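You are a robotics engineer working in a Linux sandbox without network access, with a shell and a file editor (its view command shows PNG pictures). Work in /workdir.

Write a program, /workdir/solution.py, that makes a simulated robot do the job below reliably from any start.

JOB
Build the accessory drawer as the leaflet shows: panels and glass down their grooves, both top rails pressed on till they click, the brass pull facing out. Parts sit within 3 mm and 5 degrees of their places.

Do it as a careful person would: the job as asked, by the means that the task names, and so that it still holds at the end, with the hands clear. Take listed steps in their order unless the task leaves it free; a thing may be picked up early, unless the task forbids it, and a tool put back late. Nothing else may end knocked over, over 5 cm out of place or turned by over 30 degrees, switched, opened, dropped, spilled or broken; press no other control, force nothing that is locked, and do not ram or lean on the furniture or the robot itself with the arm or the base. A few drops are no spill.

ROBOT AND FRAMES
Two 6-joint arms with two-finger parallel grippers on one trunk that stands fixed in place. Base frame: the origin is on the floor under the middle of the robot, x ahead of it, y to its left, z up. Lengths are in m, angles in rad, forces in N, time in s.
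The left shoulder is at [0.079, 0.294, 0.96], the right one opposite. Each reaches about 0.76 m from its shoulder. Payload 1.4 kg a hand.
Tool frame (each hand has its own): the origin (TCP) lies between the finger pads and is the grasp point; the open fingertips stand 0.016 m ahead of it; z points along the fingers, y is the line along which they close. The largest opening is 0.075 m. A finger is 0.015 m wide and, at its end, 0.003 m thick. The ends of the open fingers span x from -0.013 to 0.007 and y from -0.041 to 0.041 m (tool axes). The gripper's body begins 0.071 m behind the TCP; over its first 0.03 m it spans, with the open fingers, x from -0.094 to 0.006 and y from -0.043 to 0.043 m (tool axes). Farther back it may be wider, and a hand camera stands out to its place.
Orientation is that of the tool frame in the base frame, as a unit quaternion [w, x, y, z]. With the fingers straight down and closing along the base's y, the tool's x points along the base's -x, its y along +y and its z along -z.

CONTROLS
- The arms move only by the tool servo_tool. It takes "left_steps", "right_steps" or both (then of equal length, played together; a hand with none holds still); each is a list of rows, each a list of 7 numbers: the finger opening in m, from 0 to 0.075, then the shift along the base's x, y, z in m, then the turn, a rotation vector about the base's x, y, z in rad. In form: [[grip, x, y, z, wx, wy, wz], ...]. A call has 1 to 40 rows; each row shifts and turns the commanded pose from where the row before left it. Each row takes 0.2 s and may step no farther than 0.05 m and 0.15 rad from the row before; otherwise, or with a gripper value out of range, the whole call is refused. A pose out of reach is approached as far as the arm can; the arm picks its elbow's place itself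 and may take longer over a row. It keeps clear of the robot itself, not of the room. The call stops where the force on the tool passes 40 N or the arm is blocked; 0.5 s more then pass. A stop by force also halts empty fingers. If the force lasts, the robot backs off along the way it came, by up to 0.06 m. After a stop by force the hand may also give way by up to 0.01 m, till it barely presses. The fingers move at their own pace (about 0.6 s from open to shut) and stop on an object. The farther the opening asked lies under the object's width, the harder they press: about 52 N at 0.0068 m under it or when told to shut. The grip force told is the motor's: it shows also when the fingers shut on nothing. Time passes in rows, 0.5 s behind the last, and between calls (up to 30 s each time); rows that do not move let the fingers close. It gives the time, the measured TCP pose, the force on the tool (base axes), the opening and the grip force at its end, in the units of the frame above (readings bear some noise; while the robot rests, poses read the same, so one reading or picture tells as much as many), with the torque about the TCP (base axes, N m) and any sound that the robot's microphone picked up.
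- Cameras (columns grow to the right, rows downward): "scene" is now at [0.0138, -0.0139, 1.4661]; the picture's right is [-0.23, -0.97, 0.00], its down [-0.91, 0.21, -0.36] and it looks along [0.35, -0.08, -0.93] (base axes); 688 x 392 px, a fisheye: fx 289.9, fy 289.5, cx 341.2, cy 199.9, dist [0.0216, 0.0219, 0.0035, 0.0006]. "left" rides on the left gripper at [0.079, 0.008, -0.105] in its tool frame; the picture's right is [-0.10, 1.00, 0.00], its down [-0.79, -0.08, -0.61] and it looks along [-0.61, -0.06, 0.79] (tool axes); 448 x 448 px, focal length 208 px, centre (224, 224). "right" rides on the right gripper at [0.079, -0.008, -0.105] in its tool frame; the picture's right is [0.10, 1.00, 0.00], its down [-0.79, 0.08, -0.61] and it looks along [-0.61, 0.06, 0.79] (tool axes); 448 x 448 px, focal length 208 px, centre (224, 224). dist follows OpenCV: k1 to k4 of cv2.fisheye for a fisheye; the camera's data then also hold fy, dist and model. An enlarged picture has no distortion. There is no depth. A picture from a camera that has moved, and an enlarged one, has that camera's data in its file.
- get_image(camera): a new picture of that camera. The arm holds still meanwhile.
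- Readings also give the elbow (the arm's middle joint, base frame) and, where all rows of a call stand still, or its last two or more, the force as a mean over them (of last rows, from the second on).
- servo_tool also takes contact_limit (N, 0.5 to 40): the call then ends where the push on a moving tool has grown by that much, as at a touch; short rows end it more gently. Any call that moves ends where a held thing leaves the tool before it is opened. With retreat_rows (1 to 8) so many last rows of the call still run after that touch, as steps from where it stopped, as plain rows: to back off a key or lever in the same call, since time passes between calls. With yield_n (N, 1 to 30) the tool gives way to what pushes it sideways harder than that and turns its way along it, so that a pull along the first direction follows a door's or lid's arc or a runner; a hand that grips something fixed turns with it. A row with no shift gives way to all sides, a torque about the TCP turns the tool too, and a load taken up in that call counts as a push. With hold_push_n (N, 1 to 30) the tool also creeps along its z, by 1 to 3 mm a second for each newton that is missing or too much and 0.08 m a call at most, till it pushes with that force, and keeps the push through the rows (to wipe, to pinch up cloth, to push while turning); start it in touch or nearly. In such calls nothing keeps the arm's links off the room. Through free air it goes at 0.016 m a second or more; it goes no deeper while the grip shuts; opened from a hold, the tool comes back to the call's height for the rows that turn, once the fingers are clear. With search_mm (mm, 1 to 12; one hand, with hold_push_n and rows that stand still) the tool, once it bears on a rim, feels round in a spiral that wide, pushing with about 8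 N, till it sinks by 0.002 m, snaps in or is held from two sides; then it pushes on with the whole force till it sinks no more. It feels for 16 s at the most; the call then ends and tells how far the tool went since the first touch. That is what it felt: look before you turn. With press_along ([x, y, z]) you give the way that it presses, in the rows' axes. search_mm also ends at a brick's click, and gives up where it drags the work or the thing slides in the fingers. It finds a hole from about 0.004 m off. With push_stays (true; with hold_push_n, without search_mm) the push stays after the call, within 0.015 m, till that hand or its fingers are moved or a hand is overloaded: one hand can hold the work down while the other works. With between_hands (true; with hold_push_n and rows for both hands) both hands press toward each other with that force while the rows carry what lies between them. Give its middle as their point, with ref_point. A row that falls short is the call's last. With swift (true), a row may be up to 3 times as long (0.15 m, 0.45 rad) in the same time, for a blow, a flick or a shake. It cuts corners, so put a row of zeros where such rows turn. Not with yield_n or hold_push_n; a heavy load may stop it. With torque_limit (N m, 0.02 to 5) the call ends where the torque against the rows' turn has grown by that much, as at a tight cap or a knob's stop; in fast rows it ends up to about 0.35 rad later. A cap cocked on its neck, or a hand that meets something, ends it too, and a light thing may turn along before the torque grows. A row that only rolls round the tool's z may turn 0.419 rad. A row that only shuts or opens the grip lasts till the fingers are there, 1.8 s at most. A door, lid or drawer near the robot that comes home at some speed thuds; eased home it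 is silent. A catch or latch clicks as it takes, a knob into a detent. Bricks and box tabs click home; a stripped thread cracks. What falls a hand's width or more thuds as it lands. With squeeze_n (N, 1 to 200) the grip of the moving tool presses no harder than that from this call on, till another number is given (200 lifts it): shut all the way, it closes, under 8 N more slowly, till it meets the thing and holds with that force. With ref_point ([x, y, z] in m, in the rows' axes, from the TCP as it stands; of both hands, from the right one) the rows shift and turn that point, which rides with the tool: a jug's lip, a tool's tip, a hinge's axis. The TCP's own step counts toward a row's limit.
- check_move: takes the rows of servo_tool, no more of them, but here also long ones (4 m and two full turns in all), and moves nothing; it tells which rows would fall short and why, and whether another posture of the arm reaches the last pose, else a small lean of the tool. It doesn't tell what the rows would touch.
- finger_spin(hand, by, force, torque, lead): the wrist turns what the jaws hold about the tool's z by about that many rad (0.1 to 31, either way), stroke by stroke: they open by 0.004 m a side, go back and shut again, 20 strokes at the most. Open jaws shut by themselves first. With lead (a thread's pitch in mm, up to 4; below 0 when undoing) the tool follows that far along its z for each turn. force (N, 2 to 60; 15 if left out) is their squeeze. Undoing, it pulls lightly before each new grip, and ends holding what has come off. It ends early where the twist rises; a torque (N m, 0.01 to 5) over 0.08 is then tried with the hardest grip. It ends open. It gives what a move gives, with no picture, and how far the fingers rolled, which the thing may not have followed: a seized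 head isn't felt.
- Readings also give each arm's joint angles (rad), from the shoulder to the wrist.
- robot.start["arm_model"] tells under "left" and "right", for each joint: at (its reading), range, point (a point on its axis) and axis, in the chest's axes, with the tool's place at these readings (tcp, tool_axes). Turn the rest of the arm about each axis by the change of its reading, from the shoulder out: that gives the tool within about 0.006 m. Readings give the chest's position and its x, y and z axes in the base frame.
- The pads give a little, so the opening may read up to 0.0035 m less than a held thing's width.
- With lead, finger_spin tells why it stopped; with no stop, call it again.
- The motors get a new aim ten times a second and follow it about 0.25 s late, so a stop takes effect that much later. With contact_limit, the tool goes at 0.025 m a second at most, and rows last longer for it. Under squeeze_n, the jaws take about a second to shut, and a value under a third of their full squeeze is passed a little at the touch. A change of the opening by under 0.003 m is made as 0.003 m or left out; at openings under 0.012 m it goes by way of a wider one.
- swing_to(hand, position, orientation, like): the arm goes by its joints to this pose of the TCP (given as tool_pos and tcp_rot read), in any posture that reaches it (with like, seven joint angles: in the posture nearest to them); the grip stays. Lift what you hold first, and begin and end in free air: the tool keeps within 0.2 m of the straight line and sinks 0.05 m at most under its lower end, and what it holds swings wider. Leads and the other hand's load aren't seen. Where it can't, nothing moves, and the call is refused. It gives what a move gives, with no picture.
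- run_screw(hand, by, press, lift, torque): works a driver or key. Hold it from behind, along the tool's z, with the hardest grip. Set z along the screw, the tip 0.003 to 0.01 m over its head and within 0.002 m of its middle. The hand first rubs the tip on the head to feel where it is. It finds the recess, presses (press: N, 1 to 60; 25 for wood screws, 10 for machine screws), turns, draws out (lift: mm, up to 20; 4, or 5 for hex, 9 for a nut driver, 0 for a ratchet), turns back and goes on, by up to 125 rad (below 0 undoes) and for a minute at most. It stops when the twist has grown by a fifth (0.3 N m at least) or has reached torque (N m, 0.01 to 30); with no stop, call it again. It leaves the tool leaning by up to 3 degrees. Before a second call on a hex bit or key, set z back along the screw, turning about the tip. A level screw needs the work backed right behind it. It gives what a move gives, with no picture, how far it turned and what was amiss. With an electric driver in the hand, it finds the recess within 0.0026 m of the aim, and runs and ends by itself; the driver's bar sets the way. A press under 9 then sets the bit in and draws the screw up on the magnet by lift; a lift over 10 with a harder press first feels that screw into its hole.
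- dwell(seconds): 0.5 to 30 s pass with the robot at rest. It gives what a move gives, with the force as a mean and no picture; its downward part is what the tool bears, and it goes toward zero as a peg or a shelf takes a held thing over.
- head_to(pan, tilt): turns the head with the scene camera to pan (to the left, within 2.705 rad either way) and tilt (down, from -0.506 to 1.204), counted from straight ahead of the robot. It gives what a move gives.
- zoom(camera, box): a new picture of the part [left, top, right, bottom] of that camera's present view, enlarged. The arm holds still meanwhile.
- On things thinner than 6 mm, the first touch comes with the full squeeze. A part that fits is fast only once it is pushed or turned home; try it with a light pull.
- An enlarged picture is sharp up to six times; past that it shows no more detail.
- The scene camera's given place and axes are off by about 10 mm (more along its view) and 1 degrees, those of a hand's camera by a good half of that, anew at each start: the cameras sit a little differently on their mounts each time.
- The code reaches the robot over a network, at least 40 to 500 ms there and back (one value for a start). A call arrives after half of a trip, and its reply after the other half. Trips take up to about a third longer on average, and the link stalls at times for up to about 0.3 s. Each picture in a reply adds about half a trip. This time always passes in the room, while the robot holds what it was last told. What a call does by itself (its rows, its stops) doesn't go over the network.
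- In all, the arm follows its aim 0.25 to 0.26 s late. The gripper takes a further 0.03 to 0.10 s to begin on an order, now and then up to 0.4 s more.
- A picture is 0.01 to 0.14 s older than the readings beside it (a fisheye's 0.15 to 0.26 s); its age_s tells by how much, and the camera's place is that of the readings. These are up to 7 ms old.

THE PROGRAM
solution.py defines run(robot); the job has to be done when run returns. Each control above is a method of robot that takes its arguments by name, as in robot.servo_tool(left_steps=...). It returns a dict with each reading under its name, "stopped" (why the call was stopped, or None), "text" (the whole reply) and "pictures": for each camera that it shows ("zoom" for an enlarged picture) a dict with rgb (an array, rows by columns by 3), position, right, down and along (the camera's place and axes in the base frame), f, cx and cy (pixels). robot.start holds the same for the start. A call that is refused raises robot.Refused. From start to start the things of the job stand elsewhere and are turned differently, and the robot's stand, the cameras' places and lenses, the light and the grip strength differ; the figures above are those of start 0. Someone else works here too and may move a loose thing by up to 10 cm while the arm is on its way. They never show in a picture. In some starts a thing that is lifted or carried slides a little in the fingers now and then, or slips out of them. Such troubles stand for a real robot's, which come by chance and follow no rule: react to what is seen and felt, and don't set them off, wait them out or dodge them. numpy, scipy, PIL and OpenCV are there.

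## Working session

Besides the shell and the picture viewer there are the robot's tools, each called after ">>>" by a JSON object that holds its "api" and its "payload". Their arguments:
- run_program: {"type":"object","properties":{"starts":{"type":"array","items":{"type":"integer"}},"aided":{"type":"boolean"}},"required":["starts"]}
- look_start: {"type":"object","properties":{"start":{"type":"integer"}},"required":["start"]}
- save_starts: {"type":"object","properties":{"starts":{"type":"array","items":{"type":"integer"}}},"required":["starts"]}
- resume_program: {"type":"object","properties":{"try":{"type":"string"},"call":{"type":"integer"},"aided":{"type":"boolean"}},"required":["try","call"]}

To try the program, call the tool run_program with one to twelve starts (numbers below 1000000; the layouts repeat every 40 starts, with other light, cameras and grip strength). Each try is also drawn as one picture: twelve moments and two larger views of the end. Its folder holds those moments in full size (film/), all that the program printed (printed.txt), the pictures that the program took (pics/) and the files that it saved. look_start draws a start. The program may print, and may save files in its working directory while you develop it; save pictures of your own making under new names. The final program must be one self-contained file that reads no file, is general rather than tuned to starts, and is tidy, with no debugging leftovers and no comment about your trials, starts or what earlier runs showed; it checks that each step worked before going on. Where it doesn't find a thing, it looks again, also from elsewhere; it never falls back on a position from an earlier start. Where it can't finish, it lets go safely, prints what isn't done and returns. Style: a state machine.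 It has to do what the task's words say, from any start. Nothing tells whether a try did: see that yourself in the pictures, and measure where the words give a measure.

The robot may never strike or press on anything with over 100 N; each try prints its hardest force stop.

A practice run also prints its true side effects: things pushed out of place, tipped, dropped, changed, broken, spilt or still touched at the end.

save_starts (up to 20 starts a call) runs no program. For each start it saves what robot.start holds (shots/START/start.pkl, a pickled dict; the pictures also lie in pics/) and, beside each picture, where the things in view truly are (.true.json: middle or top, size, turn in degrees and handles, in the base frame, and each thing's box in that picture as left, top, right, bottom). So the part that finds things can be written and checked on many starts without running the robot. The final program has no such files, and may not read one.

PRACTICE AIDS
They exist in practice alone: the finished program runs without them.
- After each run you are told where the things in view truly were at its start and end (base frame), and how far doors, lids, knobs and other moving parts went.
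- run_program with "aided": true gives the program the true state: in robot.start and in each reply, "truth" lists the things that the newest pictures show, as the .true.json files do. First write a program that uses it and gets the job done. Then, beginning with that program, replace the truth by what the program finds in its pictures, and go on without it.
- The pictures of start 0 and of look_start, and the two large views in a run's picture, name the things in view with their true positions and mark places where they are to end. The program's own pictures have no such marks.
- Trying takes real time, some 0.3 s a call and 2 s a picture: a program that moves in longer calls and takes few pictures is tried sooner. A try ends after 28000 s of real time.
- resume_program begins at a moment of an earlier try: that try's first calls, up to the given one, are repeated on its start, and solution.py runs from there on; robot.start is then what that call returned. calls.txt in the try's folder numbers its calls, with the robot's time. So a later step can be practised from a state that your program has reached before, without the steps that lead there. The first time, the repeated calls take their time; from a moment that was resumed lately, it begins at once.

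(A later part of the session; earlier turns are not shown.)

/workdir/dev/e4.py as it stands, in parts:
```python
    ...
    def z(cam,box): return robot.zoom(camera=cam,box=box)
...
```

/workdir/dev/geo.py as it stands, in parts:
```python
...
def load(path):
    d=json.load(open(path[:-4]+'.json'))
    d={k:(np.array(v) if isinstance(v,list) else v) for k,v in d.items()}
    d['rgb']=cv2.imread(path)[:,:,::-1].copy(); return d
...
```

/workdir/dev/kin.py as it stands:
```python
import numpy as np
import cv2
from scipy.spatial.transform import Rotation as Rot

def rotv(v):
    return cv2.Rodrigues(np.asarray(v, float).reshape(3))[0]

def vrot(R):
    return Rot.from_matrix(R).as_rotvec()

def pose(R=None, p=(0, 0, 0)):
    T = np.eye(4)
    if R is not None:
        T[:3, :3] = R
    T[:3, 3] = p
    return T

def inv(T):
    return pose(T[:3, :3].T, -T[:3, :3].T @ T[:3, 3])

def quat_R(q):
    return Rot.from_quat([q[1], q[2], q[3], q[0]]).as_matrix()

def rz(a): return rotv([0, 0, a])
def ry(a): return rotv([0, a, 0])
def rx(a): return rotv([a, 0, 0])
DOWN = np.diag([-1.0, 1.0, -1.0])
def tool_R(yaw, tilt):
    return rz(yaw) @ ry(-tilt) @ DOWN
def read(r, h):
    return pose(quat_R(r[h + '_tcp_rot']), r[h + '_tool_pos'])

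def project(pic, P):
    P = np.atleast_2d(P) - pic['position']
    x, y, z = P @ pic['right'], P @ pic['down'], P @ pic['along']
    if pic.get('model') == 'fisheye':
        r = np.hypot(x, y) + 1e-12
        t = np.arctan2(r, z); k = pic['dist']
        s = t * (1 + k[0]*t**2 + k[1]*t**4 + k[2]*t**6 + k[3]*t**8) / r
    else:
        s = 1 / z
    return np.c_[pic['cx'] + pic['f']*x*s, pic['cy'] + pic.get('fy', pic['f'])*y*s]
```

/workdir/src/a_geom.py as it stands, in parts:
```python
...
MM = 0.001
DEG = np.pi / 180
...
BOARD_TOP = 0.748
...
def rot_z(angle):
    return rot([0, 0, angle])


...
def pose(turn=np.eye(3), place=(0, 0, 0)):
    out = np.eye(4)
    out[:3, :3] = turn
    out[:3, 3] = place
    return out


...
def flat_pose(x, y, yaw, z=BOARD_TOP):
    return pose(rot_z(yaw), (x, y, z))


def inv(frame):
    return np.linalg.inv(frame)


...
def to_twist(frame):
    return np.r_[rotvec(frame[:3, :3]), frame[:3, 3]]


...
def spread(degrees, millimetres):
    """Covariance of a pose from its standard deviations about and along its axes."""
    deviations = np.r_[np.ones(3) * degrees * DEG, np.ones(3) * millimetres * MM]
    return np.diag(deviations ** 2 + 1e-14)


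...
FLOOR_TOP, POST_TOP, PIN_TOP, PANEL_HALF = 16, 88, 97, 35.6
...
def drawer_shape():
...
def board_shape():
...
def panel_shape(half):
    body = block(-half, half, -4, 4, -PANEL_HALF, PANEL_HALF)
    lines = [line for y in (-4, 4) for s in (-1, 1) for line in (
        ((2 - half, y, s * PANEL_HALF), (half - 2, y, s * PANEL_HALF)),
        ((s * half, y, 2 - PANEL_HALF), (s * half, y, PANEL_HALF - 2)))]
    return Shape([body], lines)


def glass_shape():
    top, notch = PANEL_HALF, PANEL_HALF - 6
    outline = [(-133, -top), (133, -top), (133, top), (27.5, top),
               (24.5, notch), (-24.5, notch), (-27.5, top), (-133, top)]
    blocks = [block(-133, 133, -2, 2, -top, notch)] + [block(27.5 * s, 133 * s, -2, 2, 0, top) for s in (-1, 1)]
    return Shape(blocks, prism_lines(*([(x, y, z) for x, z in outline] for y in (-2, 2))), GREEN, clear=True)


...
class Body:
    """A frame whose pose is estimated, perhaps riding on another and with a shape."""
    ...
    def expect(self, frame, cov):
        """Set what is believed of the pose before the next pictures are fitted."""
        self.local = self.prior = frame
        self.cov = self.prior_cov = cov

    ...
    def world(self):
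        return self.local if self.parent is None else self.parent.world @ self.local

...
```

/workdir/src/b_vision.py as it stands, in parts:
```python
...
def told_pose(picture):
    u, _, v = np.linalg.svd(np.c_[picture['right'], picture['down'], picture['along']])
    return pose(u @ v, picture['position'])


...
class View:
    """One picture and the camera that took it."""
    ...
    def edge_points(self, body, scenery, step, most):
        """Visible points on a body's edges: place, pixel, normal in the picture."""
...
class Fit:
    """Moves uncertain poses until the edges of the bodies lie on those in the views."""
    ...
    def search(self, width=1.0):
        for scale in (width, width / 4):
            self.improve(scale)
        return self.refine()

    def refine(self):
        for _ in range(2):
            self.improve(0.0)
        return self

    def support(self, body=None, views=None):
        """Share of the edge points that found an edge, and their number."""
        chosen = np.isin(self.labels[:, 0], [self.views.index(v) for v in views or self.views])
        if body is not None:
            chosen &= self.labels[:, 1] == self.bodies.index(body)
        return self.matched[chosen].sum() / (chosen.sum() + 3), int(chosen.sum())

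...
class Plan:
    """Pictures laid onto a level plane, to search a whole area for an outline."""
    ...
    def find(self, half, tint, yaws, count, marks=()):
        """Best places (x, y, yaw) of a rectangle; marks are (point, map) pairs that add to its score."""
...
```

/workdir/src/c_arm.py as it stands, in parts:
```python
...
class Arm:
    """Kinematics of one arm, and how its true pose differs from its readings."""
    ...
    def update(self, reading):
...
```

```bash
cd /workdir && cat dev/reach.py dev/mont.py && cat > /tmp/v.py <<'E'
import pickle,numpy as np,cv2
ims=[]
for s in (0,14):
    d=pickle.load(open(f'runs/008_start{s}/survey.pkl','rb'))
    ims.append(np.hstack([np.asarray(z['pictures']['zoom']['rgb']) for z in d['zooms']]))
    print({k:v for k,v in d['zooms'][0]['pictures']['zoom'].items() if k!='rgb'})
print(d['zooms'][1]['truth'])
cv2.imwrite('/tmp/a.png',np.vstack(ims)[...,::-1])
E
python3 /tmp/v.py
```

```text
from kin import *
import pickle,json
S=pickle.load(open('../shots/0/start.pkl','rb'))
class Kin:
    def __init__(s,m,chest):
        P=np.array(m['point'])+chest; A=np.array(m['axis']); T=pose(np.array(m['tool_axes']).T,np.array(m['tcp'])+chest); J=[0,1,3,4,5,6]
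        s.base=np.r_[P[0,:2],P[1,2]]; s.off=np.linalg.norm(P[1,:2]-P[0,:2]); W=P[6]+A[6]*((P[5]-P[6])@A[6])
        s.L=[np.linalg.norm(P[3]-P[1]),np.linalg.norm(P[4]-P[3]),np.linalg.norm(W-P[4])]; s.w=T[:3,:3].T@(W-T[:3,3])
        g=s.ik(T); n=rz(g[0])[:,1]; ax=[[0,0,1],n,n,n,(rz(g[0])@ry(g[1:4].sum()))[:,0],T[:3,2]]
        sg=np.sign((A[J]*ax).sum(1)); s.lim=np.sort(g[:,None]+sg[:,None]*(np.array(m['range'])[J]-np.array(m['at'])[J,None]),1); s.lim[2,0]=0.3
    def ik(s,T):
        R=T[...,:3,:3]; W=T[...,:3,3]+R@s.w-s.base; az=np.arctan2(W[...,1],W[...,0]); c,sn=np.cos(az),np.sin(az)
        N=-sn[...,None]*R[...,0,:]+c[...,None]*R[...,1,:]
        a3=np.arctan2(c*R[...,0,2]+sn*R[...,1,2],R[...,2,2])%(2*np.pi); a,b,l=s.L
        r=np.hypot(W[...,0],W[...,1])-s.off-l*np.sin(a3); z=W[...,2]-l*np.cos(a3)
        el=np.arccos(np.clip((r*r+z*z-a*a-b*b)/(2*a*b),-1,1)); a1=np.arctan2(r,z)-np.arctan2(b*np.sin(el),a+b*np.cos(el))
        return np.stack([az,a1,el,a3-a1-el,-np.arcsin(np.clip(N[...,2],-1,1)),np.arctan2(N[...,0],N[...,1])],-1)
    def margin(s,T):
        g=s.ik(T); return np.minimum(g-s.lim[:,0],s.lim[:,1]-g).min(-1)
K={h:Kin(S['arm_model'][h],np.array(S['chest position'])) for h in ('left','right')}
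def truth(s):
    T={}
    for c in ('scene','left','right'):
        for t in json.load(open(f'/workdir/shots/{s}/pics/000_{c}.true.json'))['things']:
            if 'size' in t: T[(t['name'],tuple(t['centre']))]=t
    return list(T.values())
def grasps(ss,z,ts): return np.array([pose(tool_R(f,np.radians(t)),[s,0,z]) for s in ss for t in ts for f in (0,np.pi)])
up=lambda T,h: pose(None,[0,0,h])@T
FL=pose(rz(np.pi))
if __name__=='__main__':
  for h in K: print(K[h].L,K[h].w,K[h].lim.round(2).tolist())
  GP=grasps([-.04,-.02,0,.02,.04],0.028,range(-20,36,5)); GR=grasps([-.04,-.02,0,.02,.04],0.012,range(-20,41,5)); GU=grasps([0],0.012,range(-20,41,5))
  m=0.13
  for s in range(40):
    tr=truth(s); P={}
    for t in tr:
        n=t['name'][:2]; T=pose(rz(np.radians(t['yaw']+(90 if n in('si','to') else 0))),t['centre']); P.setdefault(n,[]).append(T)
    D=P['dr'][0].copy(); D[2,3]=.748; bx,by=P['gl'][0][0,3],P['gl'][0][1,3]+.215
    def ok(h,T,G,lift): return (K[h].margin(T@G)>m)&(K[h].margin(up(T,lift)@G)>m*.5)
    pk={'ba':ok('right',P['ba'][0],GP,.06),'gl':ok('right',P['gl'][0],GP,.06),'s0':ok('left',P['si'][0],GP,.06),'s1':ok('left',P['si'][1],GP,.06)}
    R=sorted(P['to'],key=lambda T:T[1,3]); pk['rr']=ok('right',R[0],GR,.05); pk['rl']=ok('left',R[-1],GR,.05)
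    pk['ul']=ok('left',P['br'][0],GU,.05); pk['ur']=ok('right',P['br'][0],GU,.05)
    def feas(D):
        def pl(h,k,G,L,lift): return bool((pk[k]&(ok(h,D@L,G,lift)|ok(h,D@L@FL,G,lift))).any()) or not pk[k].any()
        sd=lambda x,z: pose(rz(np.pi/2),[x*.139,0,z])
        return [pl('right','ba',GP,pose(None,[0,.099,.127]),.015),pl('left','s0',GP,sd(1,.127),.015),pl('left','s0',GP,sd(-1,.127),.015),pl('right','gl',GP,pose(None,[0,-.099,.127]),.015),
          any(pl('right','rr',GR,sd(x,.105),.015) and pl('left','rl',GR,sd(-x,.105),.015) for x in (1,-1))]
    out=''
    if s in (0,1,2,3,4,6,7,11,21,32):
      for dx in (0,-.03,-.06,-.09):
        out+='\n     %3d '%(dx*1000)+''.join(str(sum(feas(pose(rz(np.radians(a)),[bx+dx,by,.748])))).replace('5','#') for a in range(-90,90,5))
    print(s,round(bx,2),round(by,2),'nopick',[k for k in pk if not pk[k].any()],''.join('#' if f else '.' for f in feas(D)),out)
import sys
from PIL import Image, ImageDraw
# usage: mont.py out cols size files...
out=sys.argv[1]; cols=int(sys.argv[2]); sz=int(sys.argv[3]); fs=sys.argv[4:]
ims=[Image.open(f).convert('RGB') for f in fs]
ims=[i.resize((sz,int(i.height*sz/i.width)),Image.LANCZOS) for i in ims]
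h=max(i.height for i in ims); rows=(len(ims)+cols-1)//cols
W=Image.new('RGB',(sz*cols,h*rows))
for k,i in enumerate(ims):
    ImageDraw.Draw(i).text((3,3),'/'.join(fs[k].split('/')[-3:]).replace('pics/',''),fill=(255,255,0))
    W.paste(i,(sz*(k%cols),h*(k//cols)))
W.save(out)
{'position': array([2.7300e-02, 1.0000e-04, 1.4756e+00]), 'right': array([ 0.0014, -1.    ,  0.    ]), 'down': array([-0.8716, -0.0012, -0.4902]), 'along': array([ 4.902e-01,  7.000e-04, -8.716e-01]), 'f': 907.4, 'cx': 817.6, 'cy': 364.1, 'age_s': 0.211}
{'position': array([ 2.7300e-02, -1.0000e-04,  1.4756e+00]), 'right': array([-3.e-04, -1.e+00,  0.e+00]), 'down': array([-8.714e-01,  3.000e-04, -4.905e-01]), 'along': array([ 4.905e-01, -2.000e-04, -8.714e-01]), 'f': 907.4, 'cx': 817.6, 'cy': 364.1, 'age_s': 0.24}
[{'name': 'drawer floor', 'centre': [0.468, -0.217, 0.796], 'size': [0.3, 0.22, 0.097], 'yaw': -77.0, 'tilt': 0, 'foot_top_z': [0.748, 0.845]}, {'name': 'side panel', 'centre': [0.451, 0.02, 0.784], 'size': [0.008, 0.186, 0.071], 'yaw': -89.0, 'tilt': 0, 'foot_top_z': [0.748, 0.819]}, {'name': 'side panel', 'centre': [0.45, 0.085, 0.784], 'size': [0.008, 0.186, 0.071], 'yaw': -89.0, 'tilt': 0, 'foot_top_z': [0.748, 0.819]}, {'name': 'back panel', 'centre': [0.433, -0.475, 0.784], 'size': [0.266, 0.008, 0.071], 'yaw': 1.0, 'tilt': 0, 'foot_top_z': [0.748, 0.819]}, {'name': 'glass pane', 'centre': [0.431, -0.41, 0.784], 'size': [0.266, 0.004, 0.071], 'yaw': 1.0, 'tilt': 0, 'foot_top_z': [0.748, 0.819]}, {'name': 'brass pull', 'centre': [0.299, 0.096, 0.756], 'size': [0.048, 0.025, 0.018], 'yaw': -175.0, 'tilt': 16, 'foot_top_z': [0.744, 0.768]}, {'name': 'top rail', 'centre': [0.501, 0.209, 0.754], 'size': [0.022, 0.22, 0.012], 'yaw': -76.0, 'tilt': 0, 'foot_top_z': [0.748, 0.76]}, {'name':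 'top rail', 'centre': [0.355, -0.58, 0.759], 'size': [0.022, 0.22, 0.012], 'yaw': -85.0, 'tilt': 35, 'foot_top_z': [0.748, 0.77]}]
```

View /tmp/a.png

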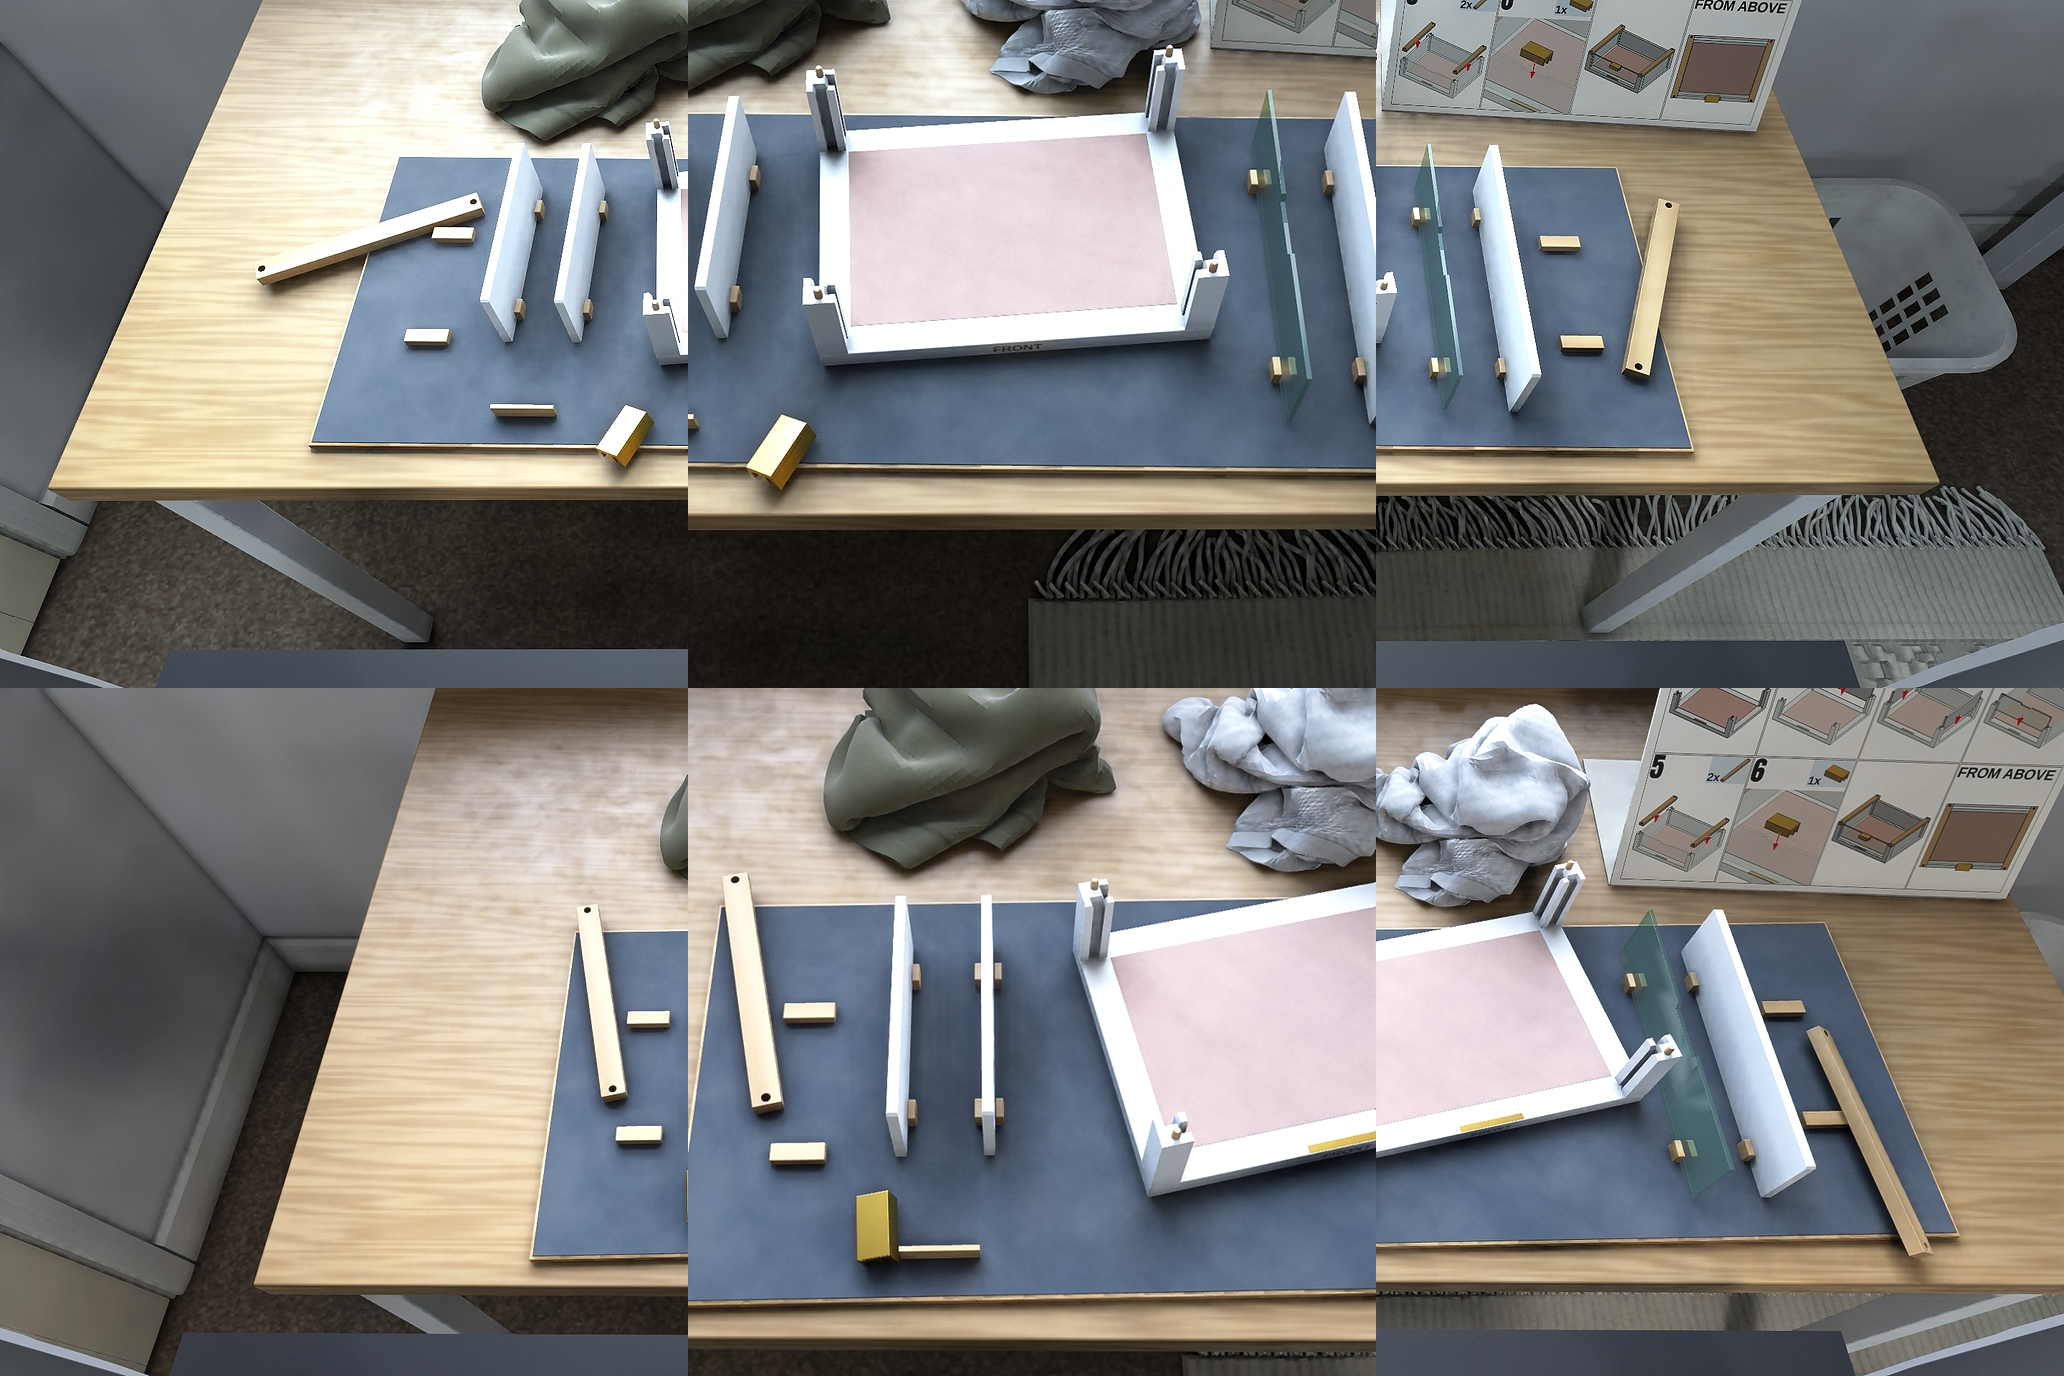

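```bash
cd /workdir && df -h . | tail -1 && du -sh runs && ls runs/008_start0 runs/008_start0/pics && cat runs/008_start0/calls.txt | cut -c1-200 && cat > dev/tools.py <<'E'
import glob,pickle,json,time,sys,os
import numpy as np,cv2
np.set_printoptions(precision=3,suppress=True,linewidth=170)
for f in sorted(glob.glob('/workdir/src/*.py')): exec(compile(open(f).read(),f,'exec'))
def overlay(view,bodies,scenery=None,k=1,step=5):
    im=np.asarray(view.lens['rgb'])[...,::-1].copy()
    if k!=1: im=cv2.resize(im,None,fx=k,fy=k,interpolation=cv2.INTER_CUBIC)
    cols=[(0,0,255),(0,200,0),(255,0,255),(255,100,0),(0,140,255),(200,200,0)]
    for i,b in enumerate(bodies):
        if not len(b.shape.points): continue
        p,px,n=view.edge_points(b,scenery or bodies,step/k,5000)
        for u,v in (px+.5)*k-.5: cv2.circle(im,(int(round(u*4)),int(round(v*4))),3,cols[i%6],-1,cv2.LINE_AA,2)
    return im
def mont(ims,cols,size=None,out='/tmp/a.png'):
    size=size or ims[0].shape[1]
    ims=[cv2.resize(i,(size,int(i.shape[0]*size/i.shape[1])),interpolation=cv2.INTER_AREA if i.shape[1]>size else cv2.INTER_CUBIC) for i in ims]
    h=max(i.shape[0] for i in ims); rows=(len(ims)+cols-1)//cols
    W=np.zeros((rows*h,cols*size,3),np.uint8)
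    for k,i in enumerate(ims): W[k//cols*h:k//cols*h+i.shape[0],k%cols*size:(k%cols+1)*size]=i
    cv2.imwrite(out,W)
def label(im,t):
    cv2.putText(im,str(t),(4,16),cv2.FONT_HERSHEY_SIMPLEX,0.55,(0,0,0),3); cv2.putText(im,str(t),(4,16),cv2.FONT_HERSHEY_SIMPLEX,0.55,(0,255,255),1); return im
def show(T):
    e=Rotation.from_matrix(T[:3,:3]).as_euler('ZYX',degrees=True)
    return '(%.1f %.1f %.1f | y%.1f p%.1f r%.1f)'%(*T[:3,3]*1000,*e)
def tw(T):
    t=to_twist(T); return '[%.2f %.2f %.2f deg %.1f %.1f %.1f mm]'%(*t[:3]/DEG,*t[3:]/MM)
def sd(c):
    t=np.sqrt(np.diag(c)); return '<%.2f %.2f %.2f deg %.2f %.2f %.2f mm>'%(*t[:3]/DEG,*t[3:]/MM)
E
cat > /tmp/t1.py <<'E'
exec(open('/workdir/dev/tools.py').read())
BLUE=np.array([-15.,0,15.]); PINK=np.array([60.,-60.,0])
ims=[]
for s in (0,7,14,38):
    d=pickle.load(open(f'/workdir/runs/008_start{s}/survey.pkl','rb'))
    pics=[z['pictures']['zoom'] for z in d['zooms']]
    eye=Body(); eye.expect(told_pose(pics[0]),spread(1,[8,8,14]))
    t=time.time()
    views=[View(p,eye) for p in pics]
    area=((0.15,0.8),(-0.8,0.65))
    c=Plan(views,BOARD_TOP,area,0.006).find((437.5,167.5),BLUE,np.arange(-100,-80,1)*DEG,2)
    print(s,np.array(c),time.time()-t)
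    board=Body(board_shape()); board.expect(flat_pose(*c[0]),spread([0,0,2],[20,20,0]))
    F=Fit(views,[board],[eye,board],[board]).search()
    print(' board',show(board.world),tw(inv(eye.prior)@eye.local),F.support(),time.time()-t)
    c=Plan(views,BOARD_TOP+.016,area,0.004).find((126,86),PINK,np.arange(0,180,2)*DEG,2)
    dr=Body(drawer_shape()); dr.expect(flat_pose(*c[0]),spread([0,0,2],[5,5,0]))
    F=Fit(views,[dr],[dr],[dr,board]).search()
    print(' drawer',show(dr.world),F.support(),time.time()-t)
    ps=[]
    for sh,x,y in ((panel_shape(133),280,0),(glass_shape(),215,0),(panel_shape(93),-215,30),(panel_shape(93),-280,30)):
        p=Body(sh); p.expect(board.world@pose(rot_z(np.pi/2),np.array([x,y,PANEL_HALF])*MM),spread([1,0,0.5],[3,1,0])); ps.append(p)
    for p in ps:
        F=Fit(views,[p],[p],[dr,board]+ps).search()
        print('  panel',show(p.world),tw(inv(p.prior)@p.local),F.support(),round(time.time()-t,1))
    F=Fit(views,[board,dr]+ps,[eye,board,dr]+ps,[board,dr]+ps).refine()
    print(' board',show(board.world),tw(inv(eye.prior)@eye.local),sd(eye.cov),F.support(),time.time()-t)
    tr={(x['name'],tuple(x['centre'])):x for z in d['zooms'] for x in z['truth']}
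    print([ (k[0][:5],k[1],v['yaw']) for k,v in tr.items()])
    if s in (7,38): ims+=[overlay(v,[board,dr]+ps) for v in views]
mont(ims,3)
E
python3 /tmp/t1.py
```

```text
/dev/vda        252G  1.7G   80G   3% /
113M	runs
runs/008_start0:
calls.txt
film
film.png
pics
printed.txt
solution.py
survey.pkl

runs/008_start0/pics:
000_left.json
000_left.png
000_right.json
000_right.png
000_scene.json
000_scene.png
001_zoom.json
001_zoom.png
002_zoom.json
002_zoom.png
006_zoom.json
006_zoom.png
007_zoom.json
007_zoom.png
008_scene.json
008_scene.png
009_zoom.json
009_zoom.png
010_zoom.json
010_zoom.png
011_zoom.json
011_zoom.png
1 0.2 s zoom
2 0.7 s zoom
3 4.5 s servo_tool
4 6.0 s head_to
5 6.3 s zoom
6 6.8 s zoom
7 7.2 s get_image
8 7.8 s zoom
9 8.2 s zoom
10 8.7 s zoom
0 [[ 0.516  0.01  -1.588]
 [ 0.522  0.028 -1.588]] 0.11972522735595703
 board (521.4 9.3 748.0 | y-90.5 p0.0 r0.0) [0.03 0.20 0.01 deg -0.1 -1.3 -12.2 mm] (np.float64(0.6648777579010137), 1674) 0.24352216720581055
 drawer (558.9 5.3 748.0 | y94.7 p0.0 r-0.0) (np.float64(0.8517279821627648), 894) 0.4849388599395752
  panel (519.7 -271.1 783.6 | y-0.5 p-0.0 r-0.1) [-0.15 0.00 -0.03 deg 0.7 -0.4 0.0 mm] (np.float64(0.972809667673716), 328) 0.5
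  panel (520.5 -205.9 783.6 | y-0.5 p-0.0 r-0.2) [-0.23 0.00 -0.03 deg 0.9 -0.3 0.0 mm] (np.float64(0.9148471615720524), 455) 0.6
  panel (554.1 224.8 783.6 | y-0.5 p-0.0 r0.1) [0.06 0.00 0.01 deg 0.9 0.7 0.0 mm] (np.float64(0.9462025316455697), 313) 0.6
  panel (554.6 289.8 783.6 | y-0.5 p-0.0 r0.1) [0.08 0.00 0.01 deg 0.8 0.8 0.0 mm] (np.float64(0.9463087248322147), 146) 0.6
 board (520.6 9.2 748.0 | y-90.5 p-0.0 r-0.0) [0.05 0.17 0.04 deg 0.6 -0.4 -12.0 mm] <0.05 0.11 0.17 deg 1.98 1.42 0.79 mm> (np.float64(0.8609383832673827), 3535) 0.773686408996582
[('drawe', (0.565, 0.002, 0.796), -85.0), ('side ', (0.561, 0.221, 0.784), -91.0), ('side ', (0.562, 0.286, 0.784), -91.0), ('back ', (0.526, -0.273, 0.784), -1.0), ('glass', (0.526, -0.208, 0.784), -1.0), ('brass', (0.368, 0.165, 0.756), 153.0), ('top r', (0.587, 0.441, 0.754), -157.0), ('top r', (0.532, -0.431, 0.754), 68.0)]
7 [[ 0.444 -0.086 -1.571]
 [ 0.444  0.118 -1.571]] 0.09589552879333496
 board (444.0 -90.4 748.0 | y-89.8 p0.0 r0.0) [0.06 0.41 -0.27 deg -0.7 -1.1 -5.7 mm] (np.float64(0.606912712360867), 1704) 0.22015595436096191
 drawer (381.6 -445.4 748.0 | y180.0 p-0.0 r0.0) (np.float64(0.2687296416938111), 611) 0.43216919898986816
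  panel (445.3 -371.3 783.6 | y0.2 p-0.0 r0.2) [0.22 0.00 0.01 deg 0.6 -0.8 0.0 mm] (np.float64(0.9695121951219512), 161) 0.5
  panel (445.4 -306.4 783.6 | y0.1 p-0.0 r-0.3) [-0.30 -0.00 -0.04 deg 0.8 -1.0 0.0 mm] (np.float64(0.8640350877192983), 225) 0.5
  panel (474.2 125.2 783.6 | y0.2 p0.0 r-0.1) [-0.13 -0.00 0.03 deg 0.8 0.5 0.0 mm] (np.float64(0.8306709265175719), 310) 0.5
  panel (474.1 190.4 783.6 | y0.2 p0.0 r-0.1) [-0.08 -0.00 0.02 deg 0.9 0.7 0.0 mm] (np.float64(0.831858407079646), 336) 0.6
 board (443.4 -90.5 748.0 | y-89.9 p0.0 r-0.0) [0.15 0.41 -0.25 deg -0.8 0.7 -5.3 mm] <0.07 0.11 0.17 deg 1.80 1.63 0.86 mm> (np.float64(0.6625133499466002), 2806) 0.6566102504730225
[('drawe', (0.455, -0.059, 0.796), -179.0), ('side ', (0.469, 0.13, 0.784), -90.0), ('side ', (0.468, 0.195, 0.784), -90.0), ('back ', (0.442, -0.365, 0.784), 0.0), ('glass', (0.441, -0.3, 0.784), 0.0), ('brass', (0.288, 0.243, 0.756), -69.0), ('top r', (0.438, 0.27, 0.762), -90.0), ('top r', (0.401, -0.491, 0.758), 47.0)]
14 [[ 0.42  -0.2   -1.553]
 [ 0.414 -0.182 -1.553]] 0.08795571327209473
 board (421.2 -197.5 748.0 | y-89.0 p-0.0 r0.0) [0.11 0.17 -0.02 deg 0.4 -2.5 -14.9 mm] (np.float64(0.7383535417996171), 1564) 0.18334269523620605
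 drawer (462.6 -220.1 748.0 | y102.8 p0.0 r-0.0) (np.float64(0.8785834738617201), 1183) 0.42172908782958984
  panel (426.4 -477.7 783.6 | y0.6 p-0.0 r-0.3) [-0.32 -0.00 -0.40 deg 0.1 -0.3 0.0 mm] (np.float64(0.9739130434782609), 227) 0.5
  panel (425.1 -412.5 783.6 | y0.7 p-0.0 r-0.5) [-0.46 -0.00 -0.31 deg -0.0 -0.1 -0.0 mm] (np.float64(0.7489177489177489), 228) 0.5
  panel (447.3 17.5 783.6 | y1.0 p-0.0 r0.1) [0.06 0.00 0.01 deg -0.0 -0.5 0.0 mm] (np.float64(0.9751243781094527), 198) 0.5
  panel (446.2 82.3 783.6 | y1.0 p0.0 r-0.1) [-0.06 -0.00 0.01 deg -0.0 -0.7 -0.0 mm] (np.float64(0.9565217391304348), 181) 0.5
 board (420.8 -197.0 748.0 | y-88.9 p0.0 r-0.0) [-0.12 0.09 -0.09 deg 1.1 -5.2 -15.5 mm] <0.06 0.11 0.18 deg 1.70 1.88 0.99 mm> (np.float64(0.8628421665695981), 3431) 0.6410677433013916
[('drawe', (0.468, -0.217, 0.796), -77.0), ('side ', (0.451, 0.02, 0.784), -89.0), ('side ', (0.45, 0.085, 0.784), -89.0), ('back ', (0.433, -0.475, 0.784), 1.0), ('glass', (0.431, -0.41, 0.784), 1.0), ('brass', (0.299, 0.096, 0.756), -175.0), ('top r', (0.501, 0.209, 0.754), -76.0), ('top r', (0.355, -0.58, 0.759), -85.0)]
38 [[ 0.39  -0.098 -1.571]
 [ 0.39  -0.068 -1.571]] 0.08744168281555176
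 board (388.3 -96.3 748.0 | y-90.0 p-0.0 r0.0) [-0.04 -0.03 0.05 deg 0.3 -1.1 -4.4 mm] (np.float64(0.6315186246418338), 1742) 0.20188498497009277
 drawer (411.1 -47.7 748.0 | y8.2 p-0.0 r-0.0) (np.float64(0.8702770780856424), 791) 0.43460726737976074
  panel (388.5 -376.7 783.6 | y-0.3 p-0.0 r-0.2) [-0.25 -0.00 -0.35 deg 0.0 -0.4 0.0 mm] (np.float64(0.9829059829059829), 231) 0.5
  panel (388.2 -311.4 783.6 | y-0.3 p-0.0 r-0.5) [-0.49 -0.00 -0.30 deg -0.2 -0.2 0.0 mm] (np.float64(0.8518518518518519), 240) 0.5
  panel (418.2 118.1 783.6 | y0.1 p0.0 r-0.1) [-0.08 -0.00 0.04 deg 0.1 -0.7 -0.0 mm] (np.float64(0.9713261648745519), 276) 0.5
  panel (418.1 183.0 783.6 | y0.1 p0.0 r-0.0) [-0.02 -0.00 0.10 deg 0.1 -0.8 -0.0 mm] (np.float64(0.9629629629629629), 348) 0.6
 board (388.1 -95.9 748.0 | y-89.9 p0.0 r-0.0) [-0.12 -0.07 -0.03 deg 0.2 -2.0 -4.7 mm] <0.06 0.11 0.17 deg 1.55 1.52 0.77 mm> (np.float64(0.851952770208901), 3300) 0.6896677017211914
[('drawe', (0.403, -0.041, 0.796), 9.0), ('side ', (0.408, 0.125, 0.784), -89.0), ('side ', (0.408, 0.19, 0.784), -89.0), ('back ', (0.383, -0.37, 0.784), 1.0), ('glass', (0.383, -0.305, 0.784), 1.0), ('brass', (0.26, 0.261, 0.756), 98.0), ('top r', (0.402, 0.368, 0.746), -89.0), ('top r', (0.314, -0.507, 0.754), 84.0)]
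```

View /tmp/a.png

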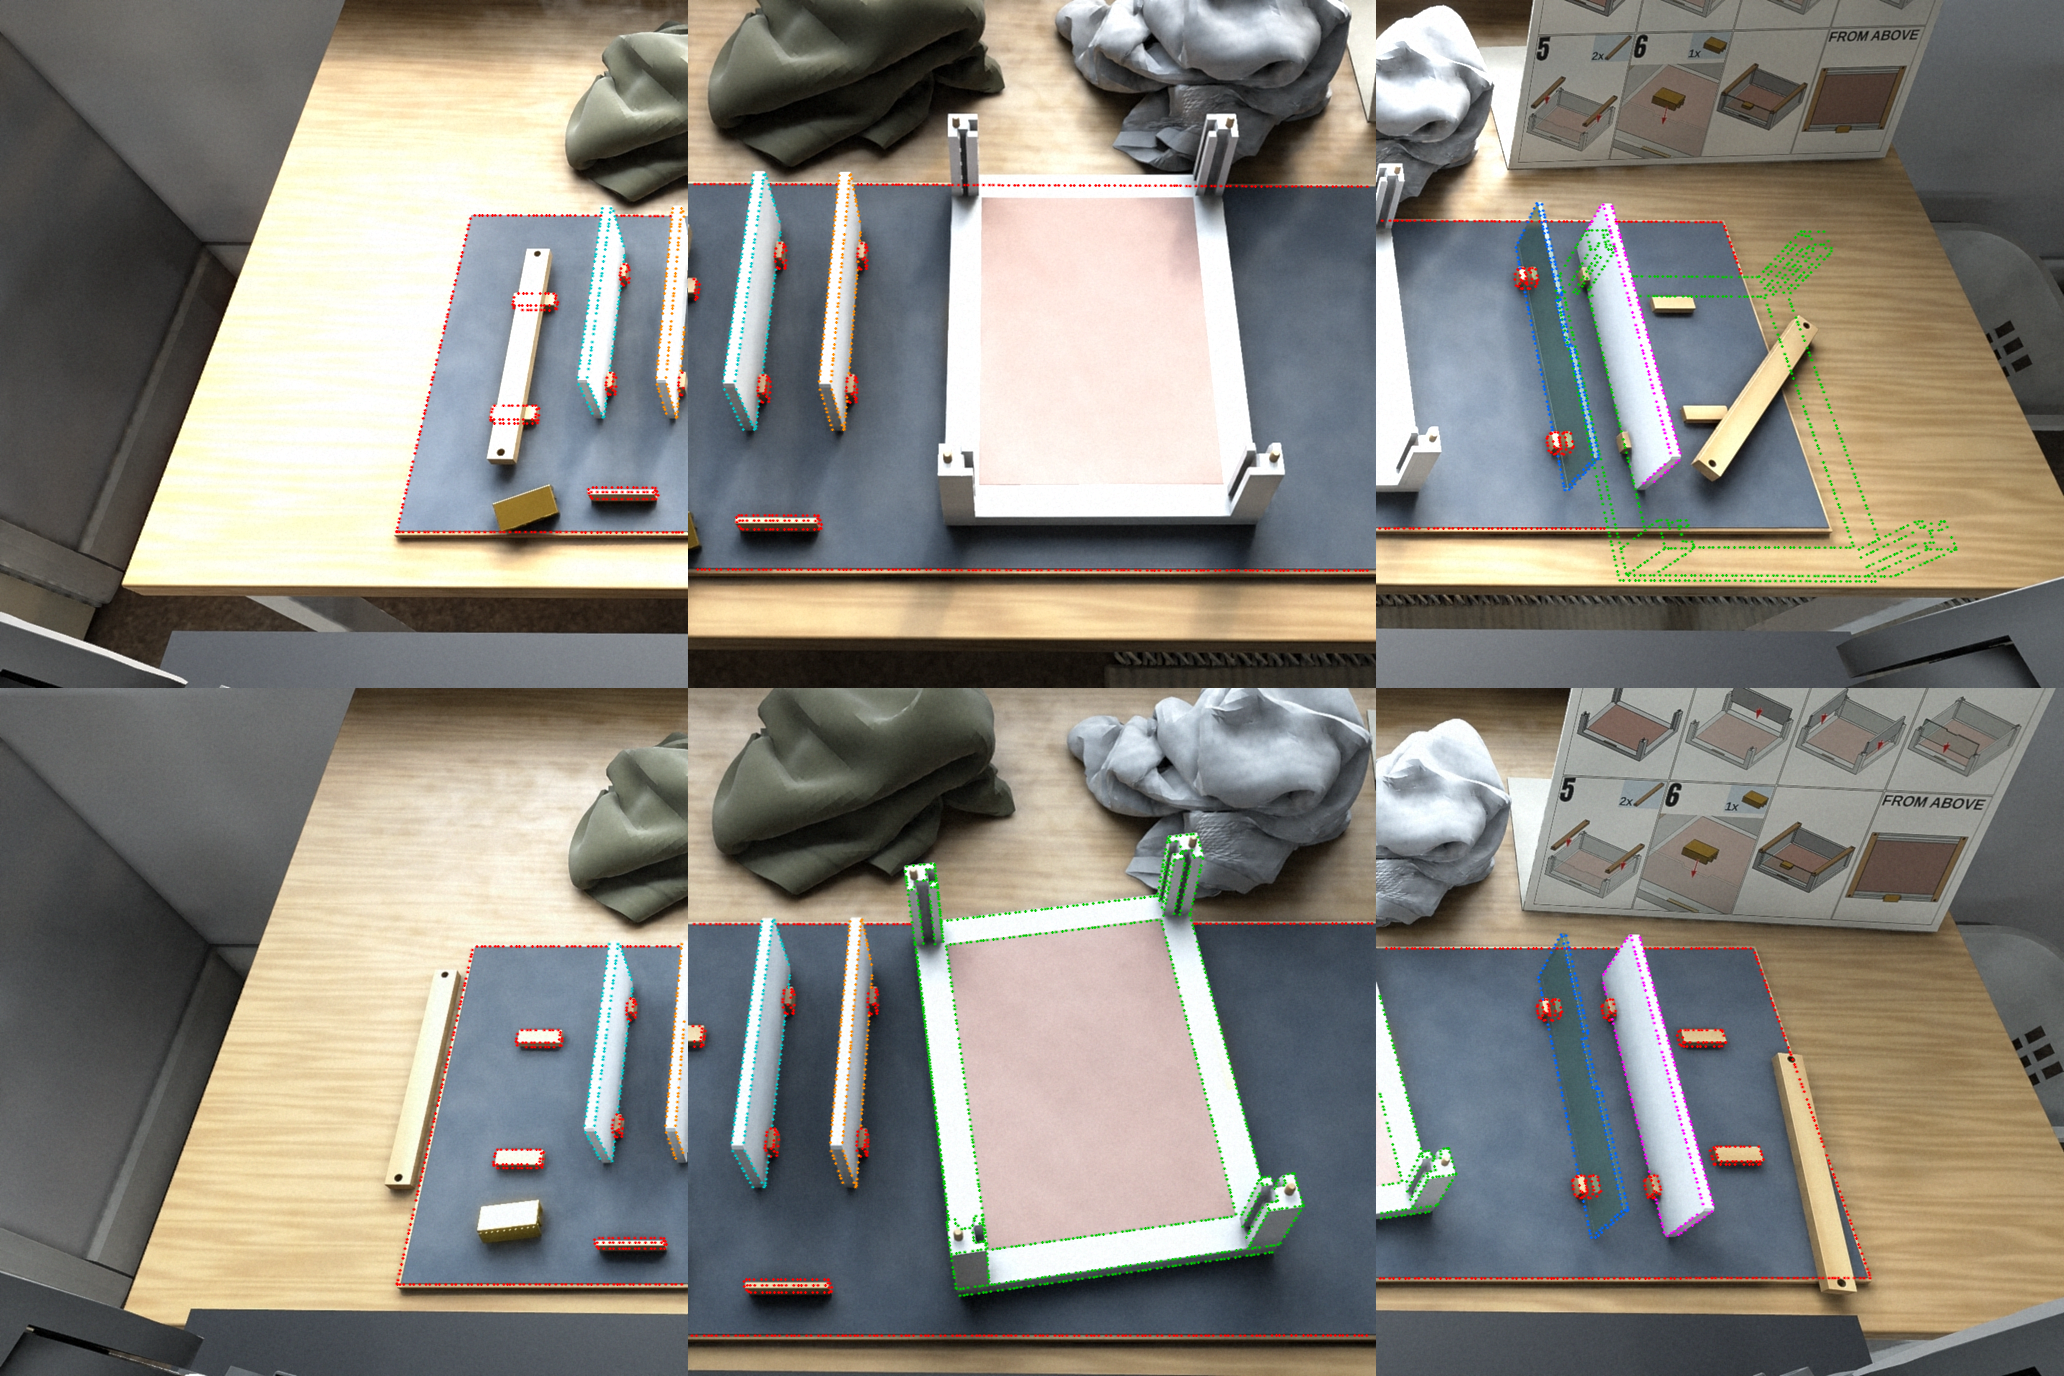

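```bash
cd /workdir && cat > /tmp/t2.py <<'E'
exec(open('/workdir/dev/tools.py').read())
ims=[]
for s,h in ((0,'left'),(7,'right'),(14,'left')):
    d=pickle.load(open(f'/workdir/runs/008_start{s}/survey.pkl','rb'))
    a=Arm(h,d['start'])
    for k in ('f0','f1'):
        r=d[k][h]; a.update(r); v=View(r['pictures']['zoom'],a.camera)
        ims.append(overlay(v,a.fingers,k=1.5,step=8))
        print(a.opening,v.lens['f'],v.lens['cx'],v.lens['cy'],tw(inv(a.camera.world)@told_pose(v.lens)))
mont(ims[::2]+ims[1::2],3)
E
python3 /tmp/t2.py
```

```text
Traceback (most recent call last):
  File "/tmp/t2.py", line 7, in <module>
    r=d[k][h]; a.update(r); v=View(r['pictures']['zoom'],a.camera)
               ~~~~~~~~^^^
  File "/workdir/src/c_arm.py", line 97, in update
    self.tool = self.told(reading)
                ~~~~~~~~~^^^^^^^^^
  File "/workdir/src/c_arm.py", line 44, in told
    w, x, y, z = reading[self.name + '_tcp_rot']
                 ~~~~~~~^^^^^^^^^^^^^^^^^^^^^^^^
KeyError: 'left_tcp_rot'
```

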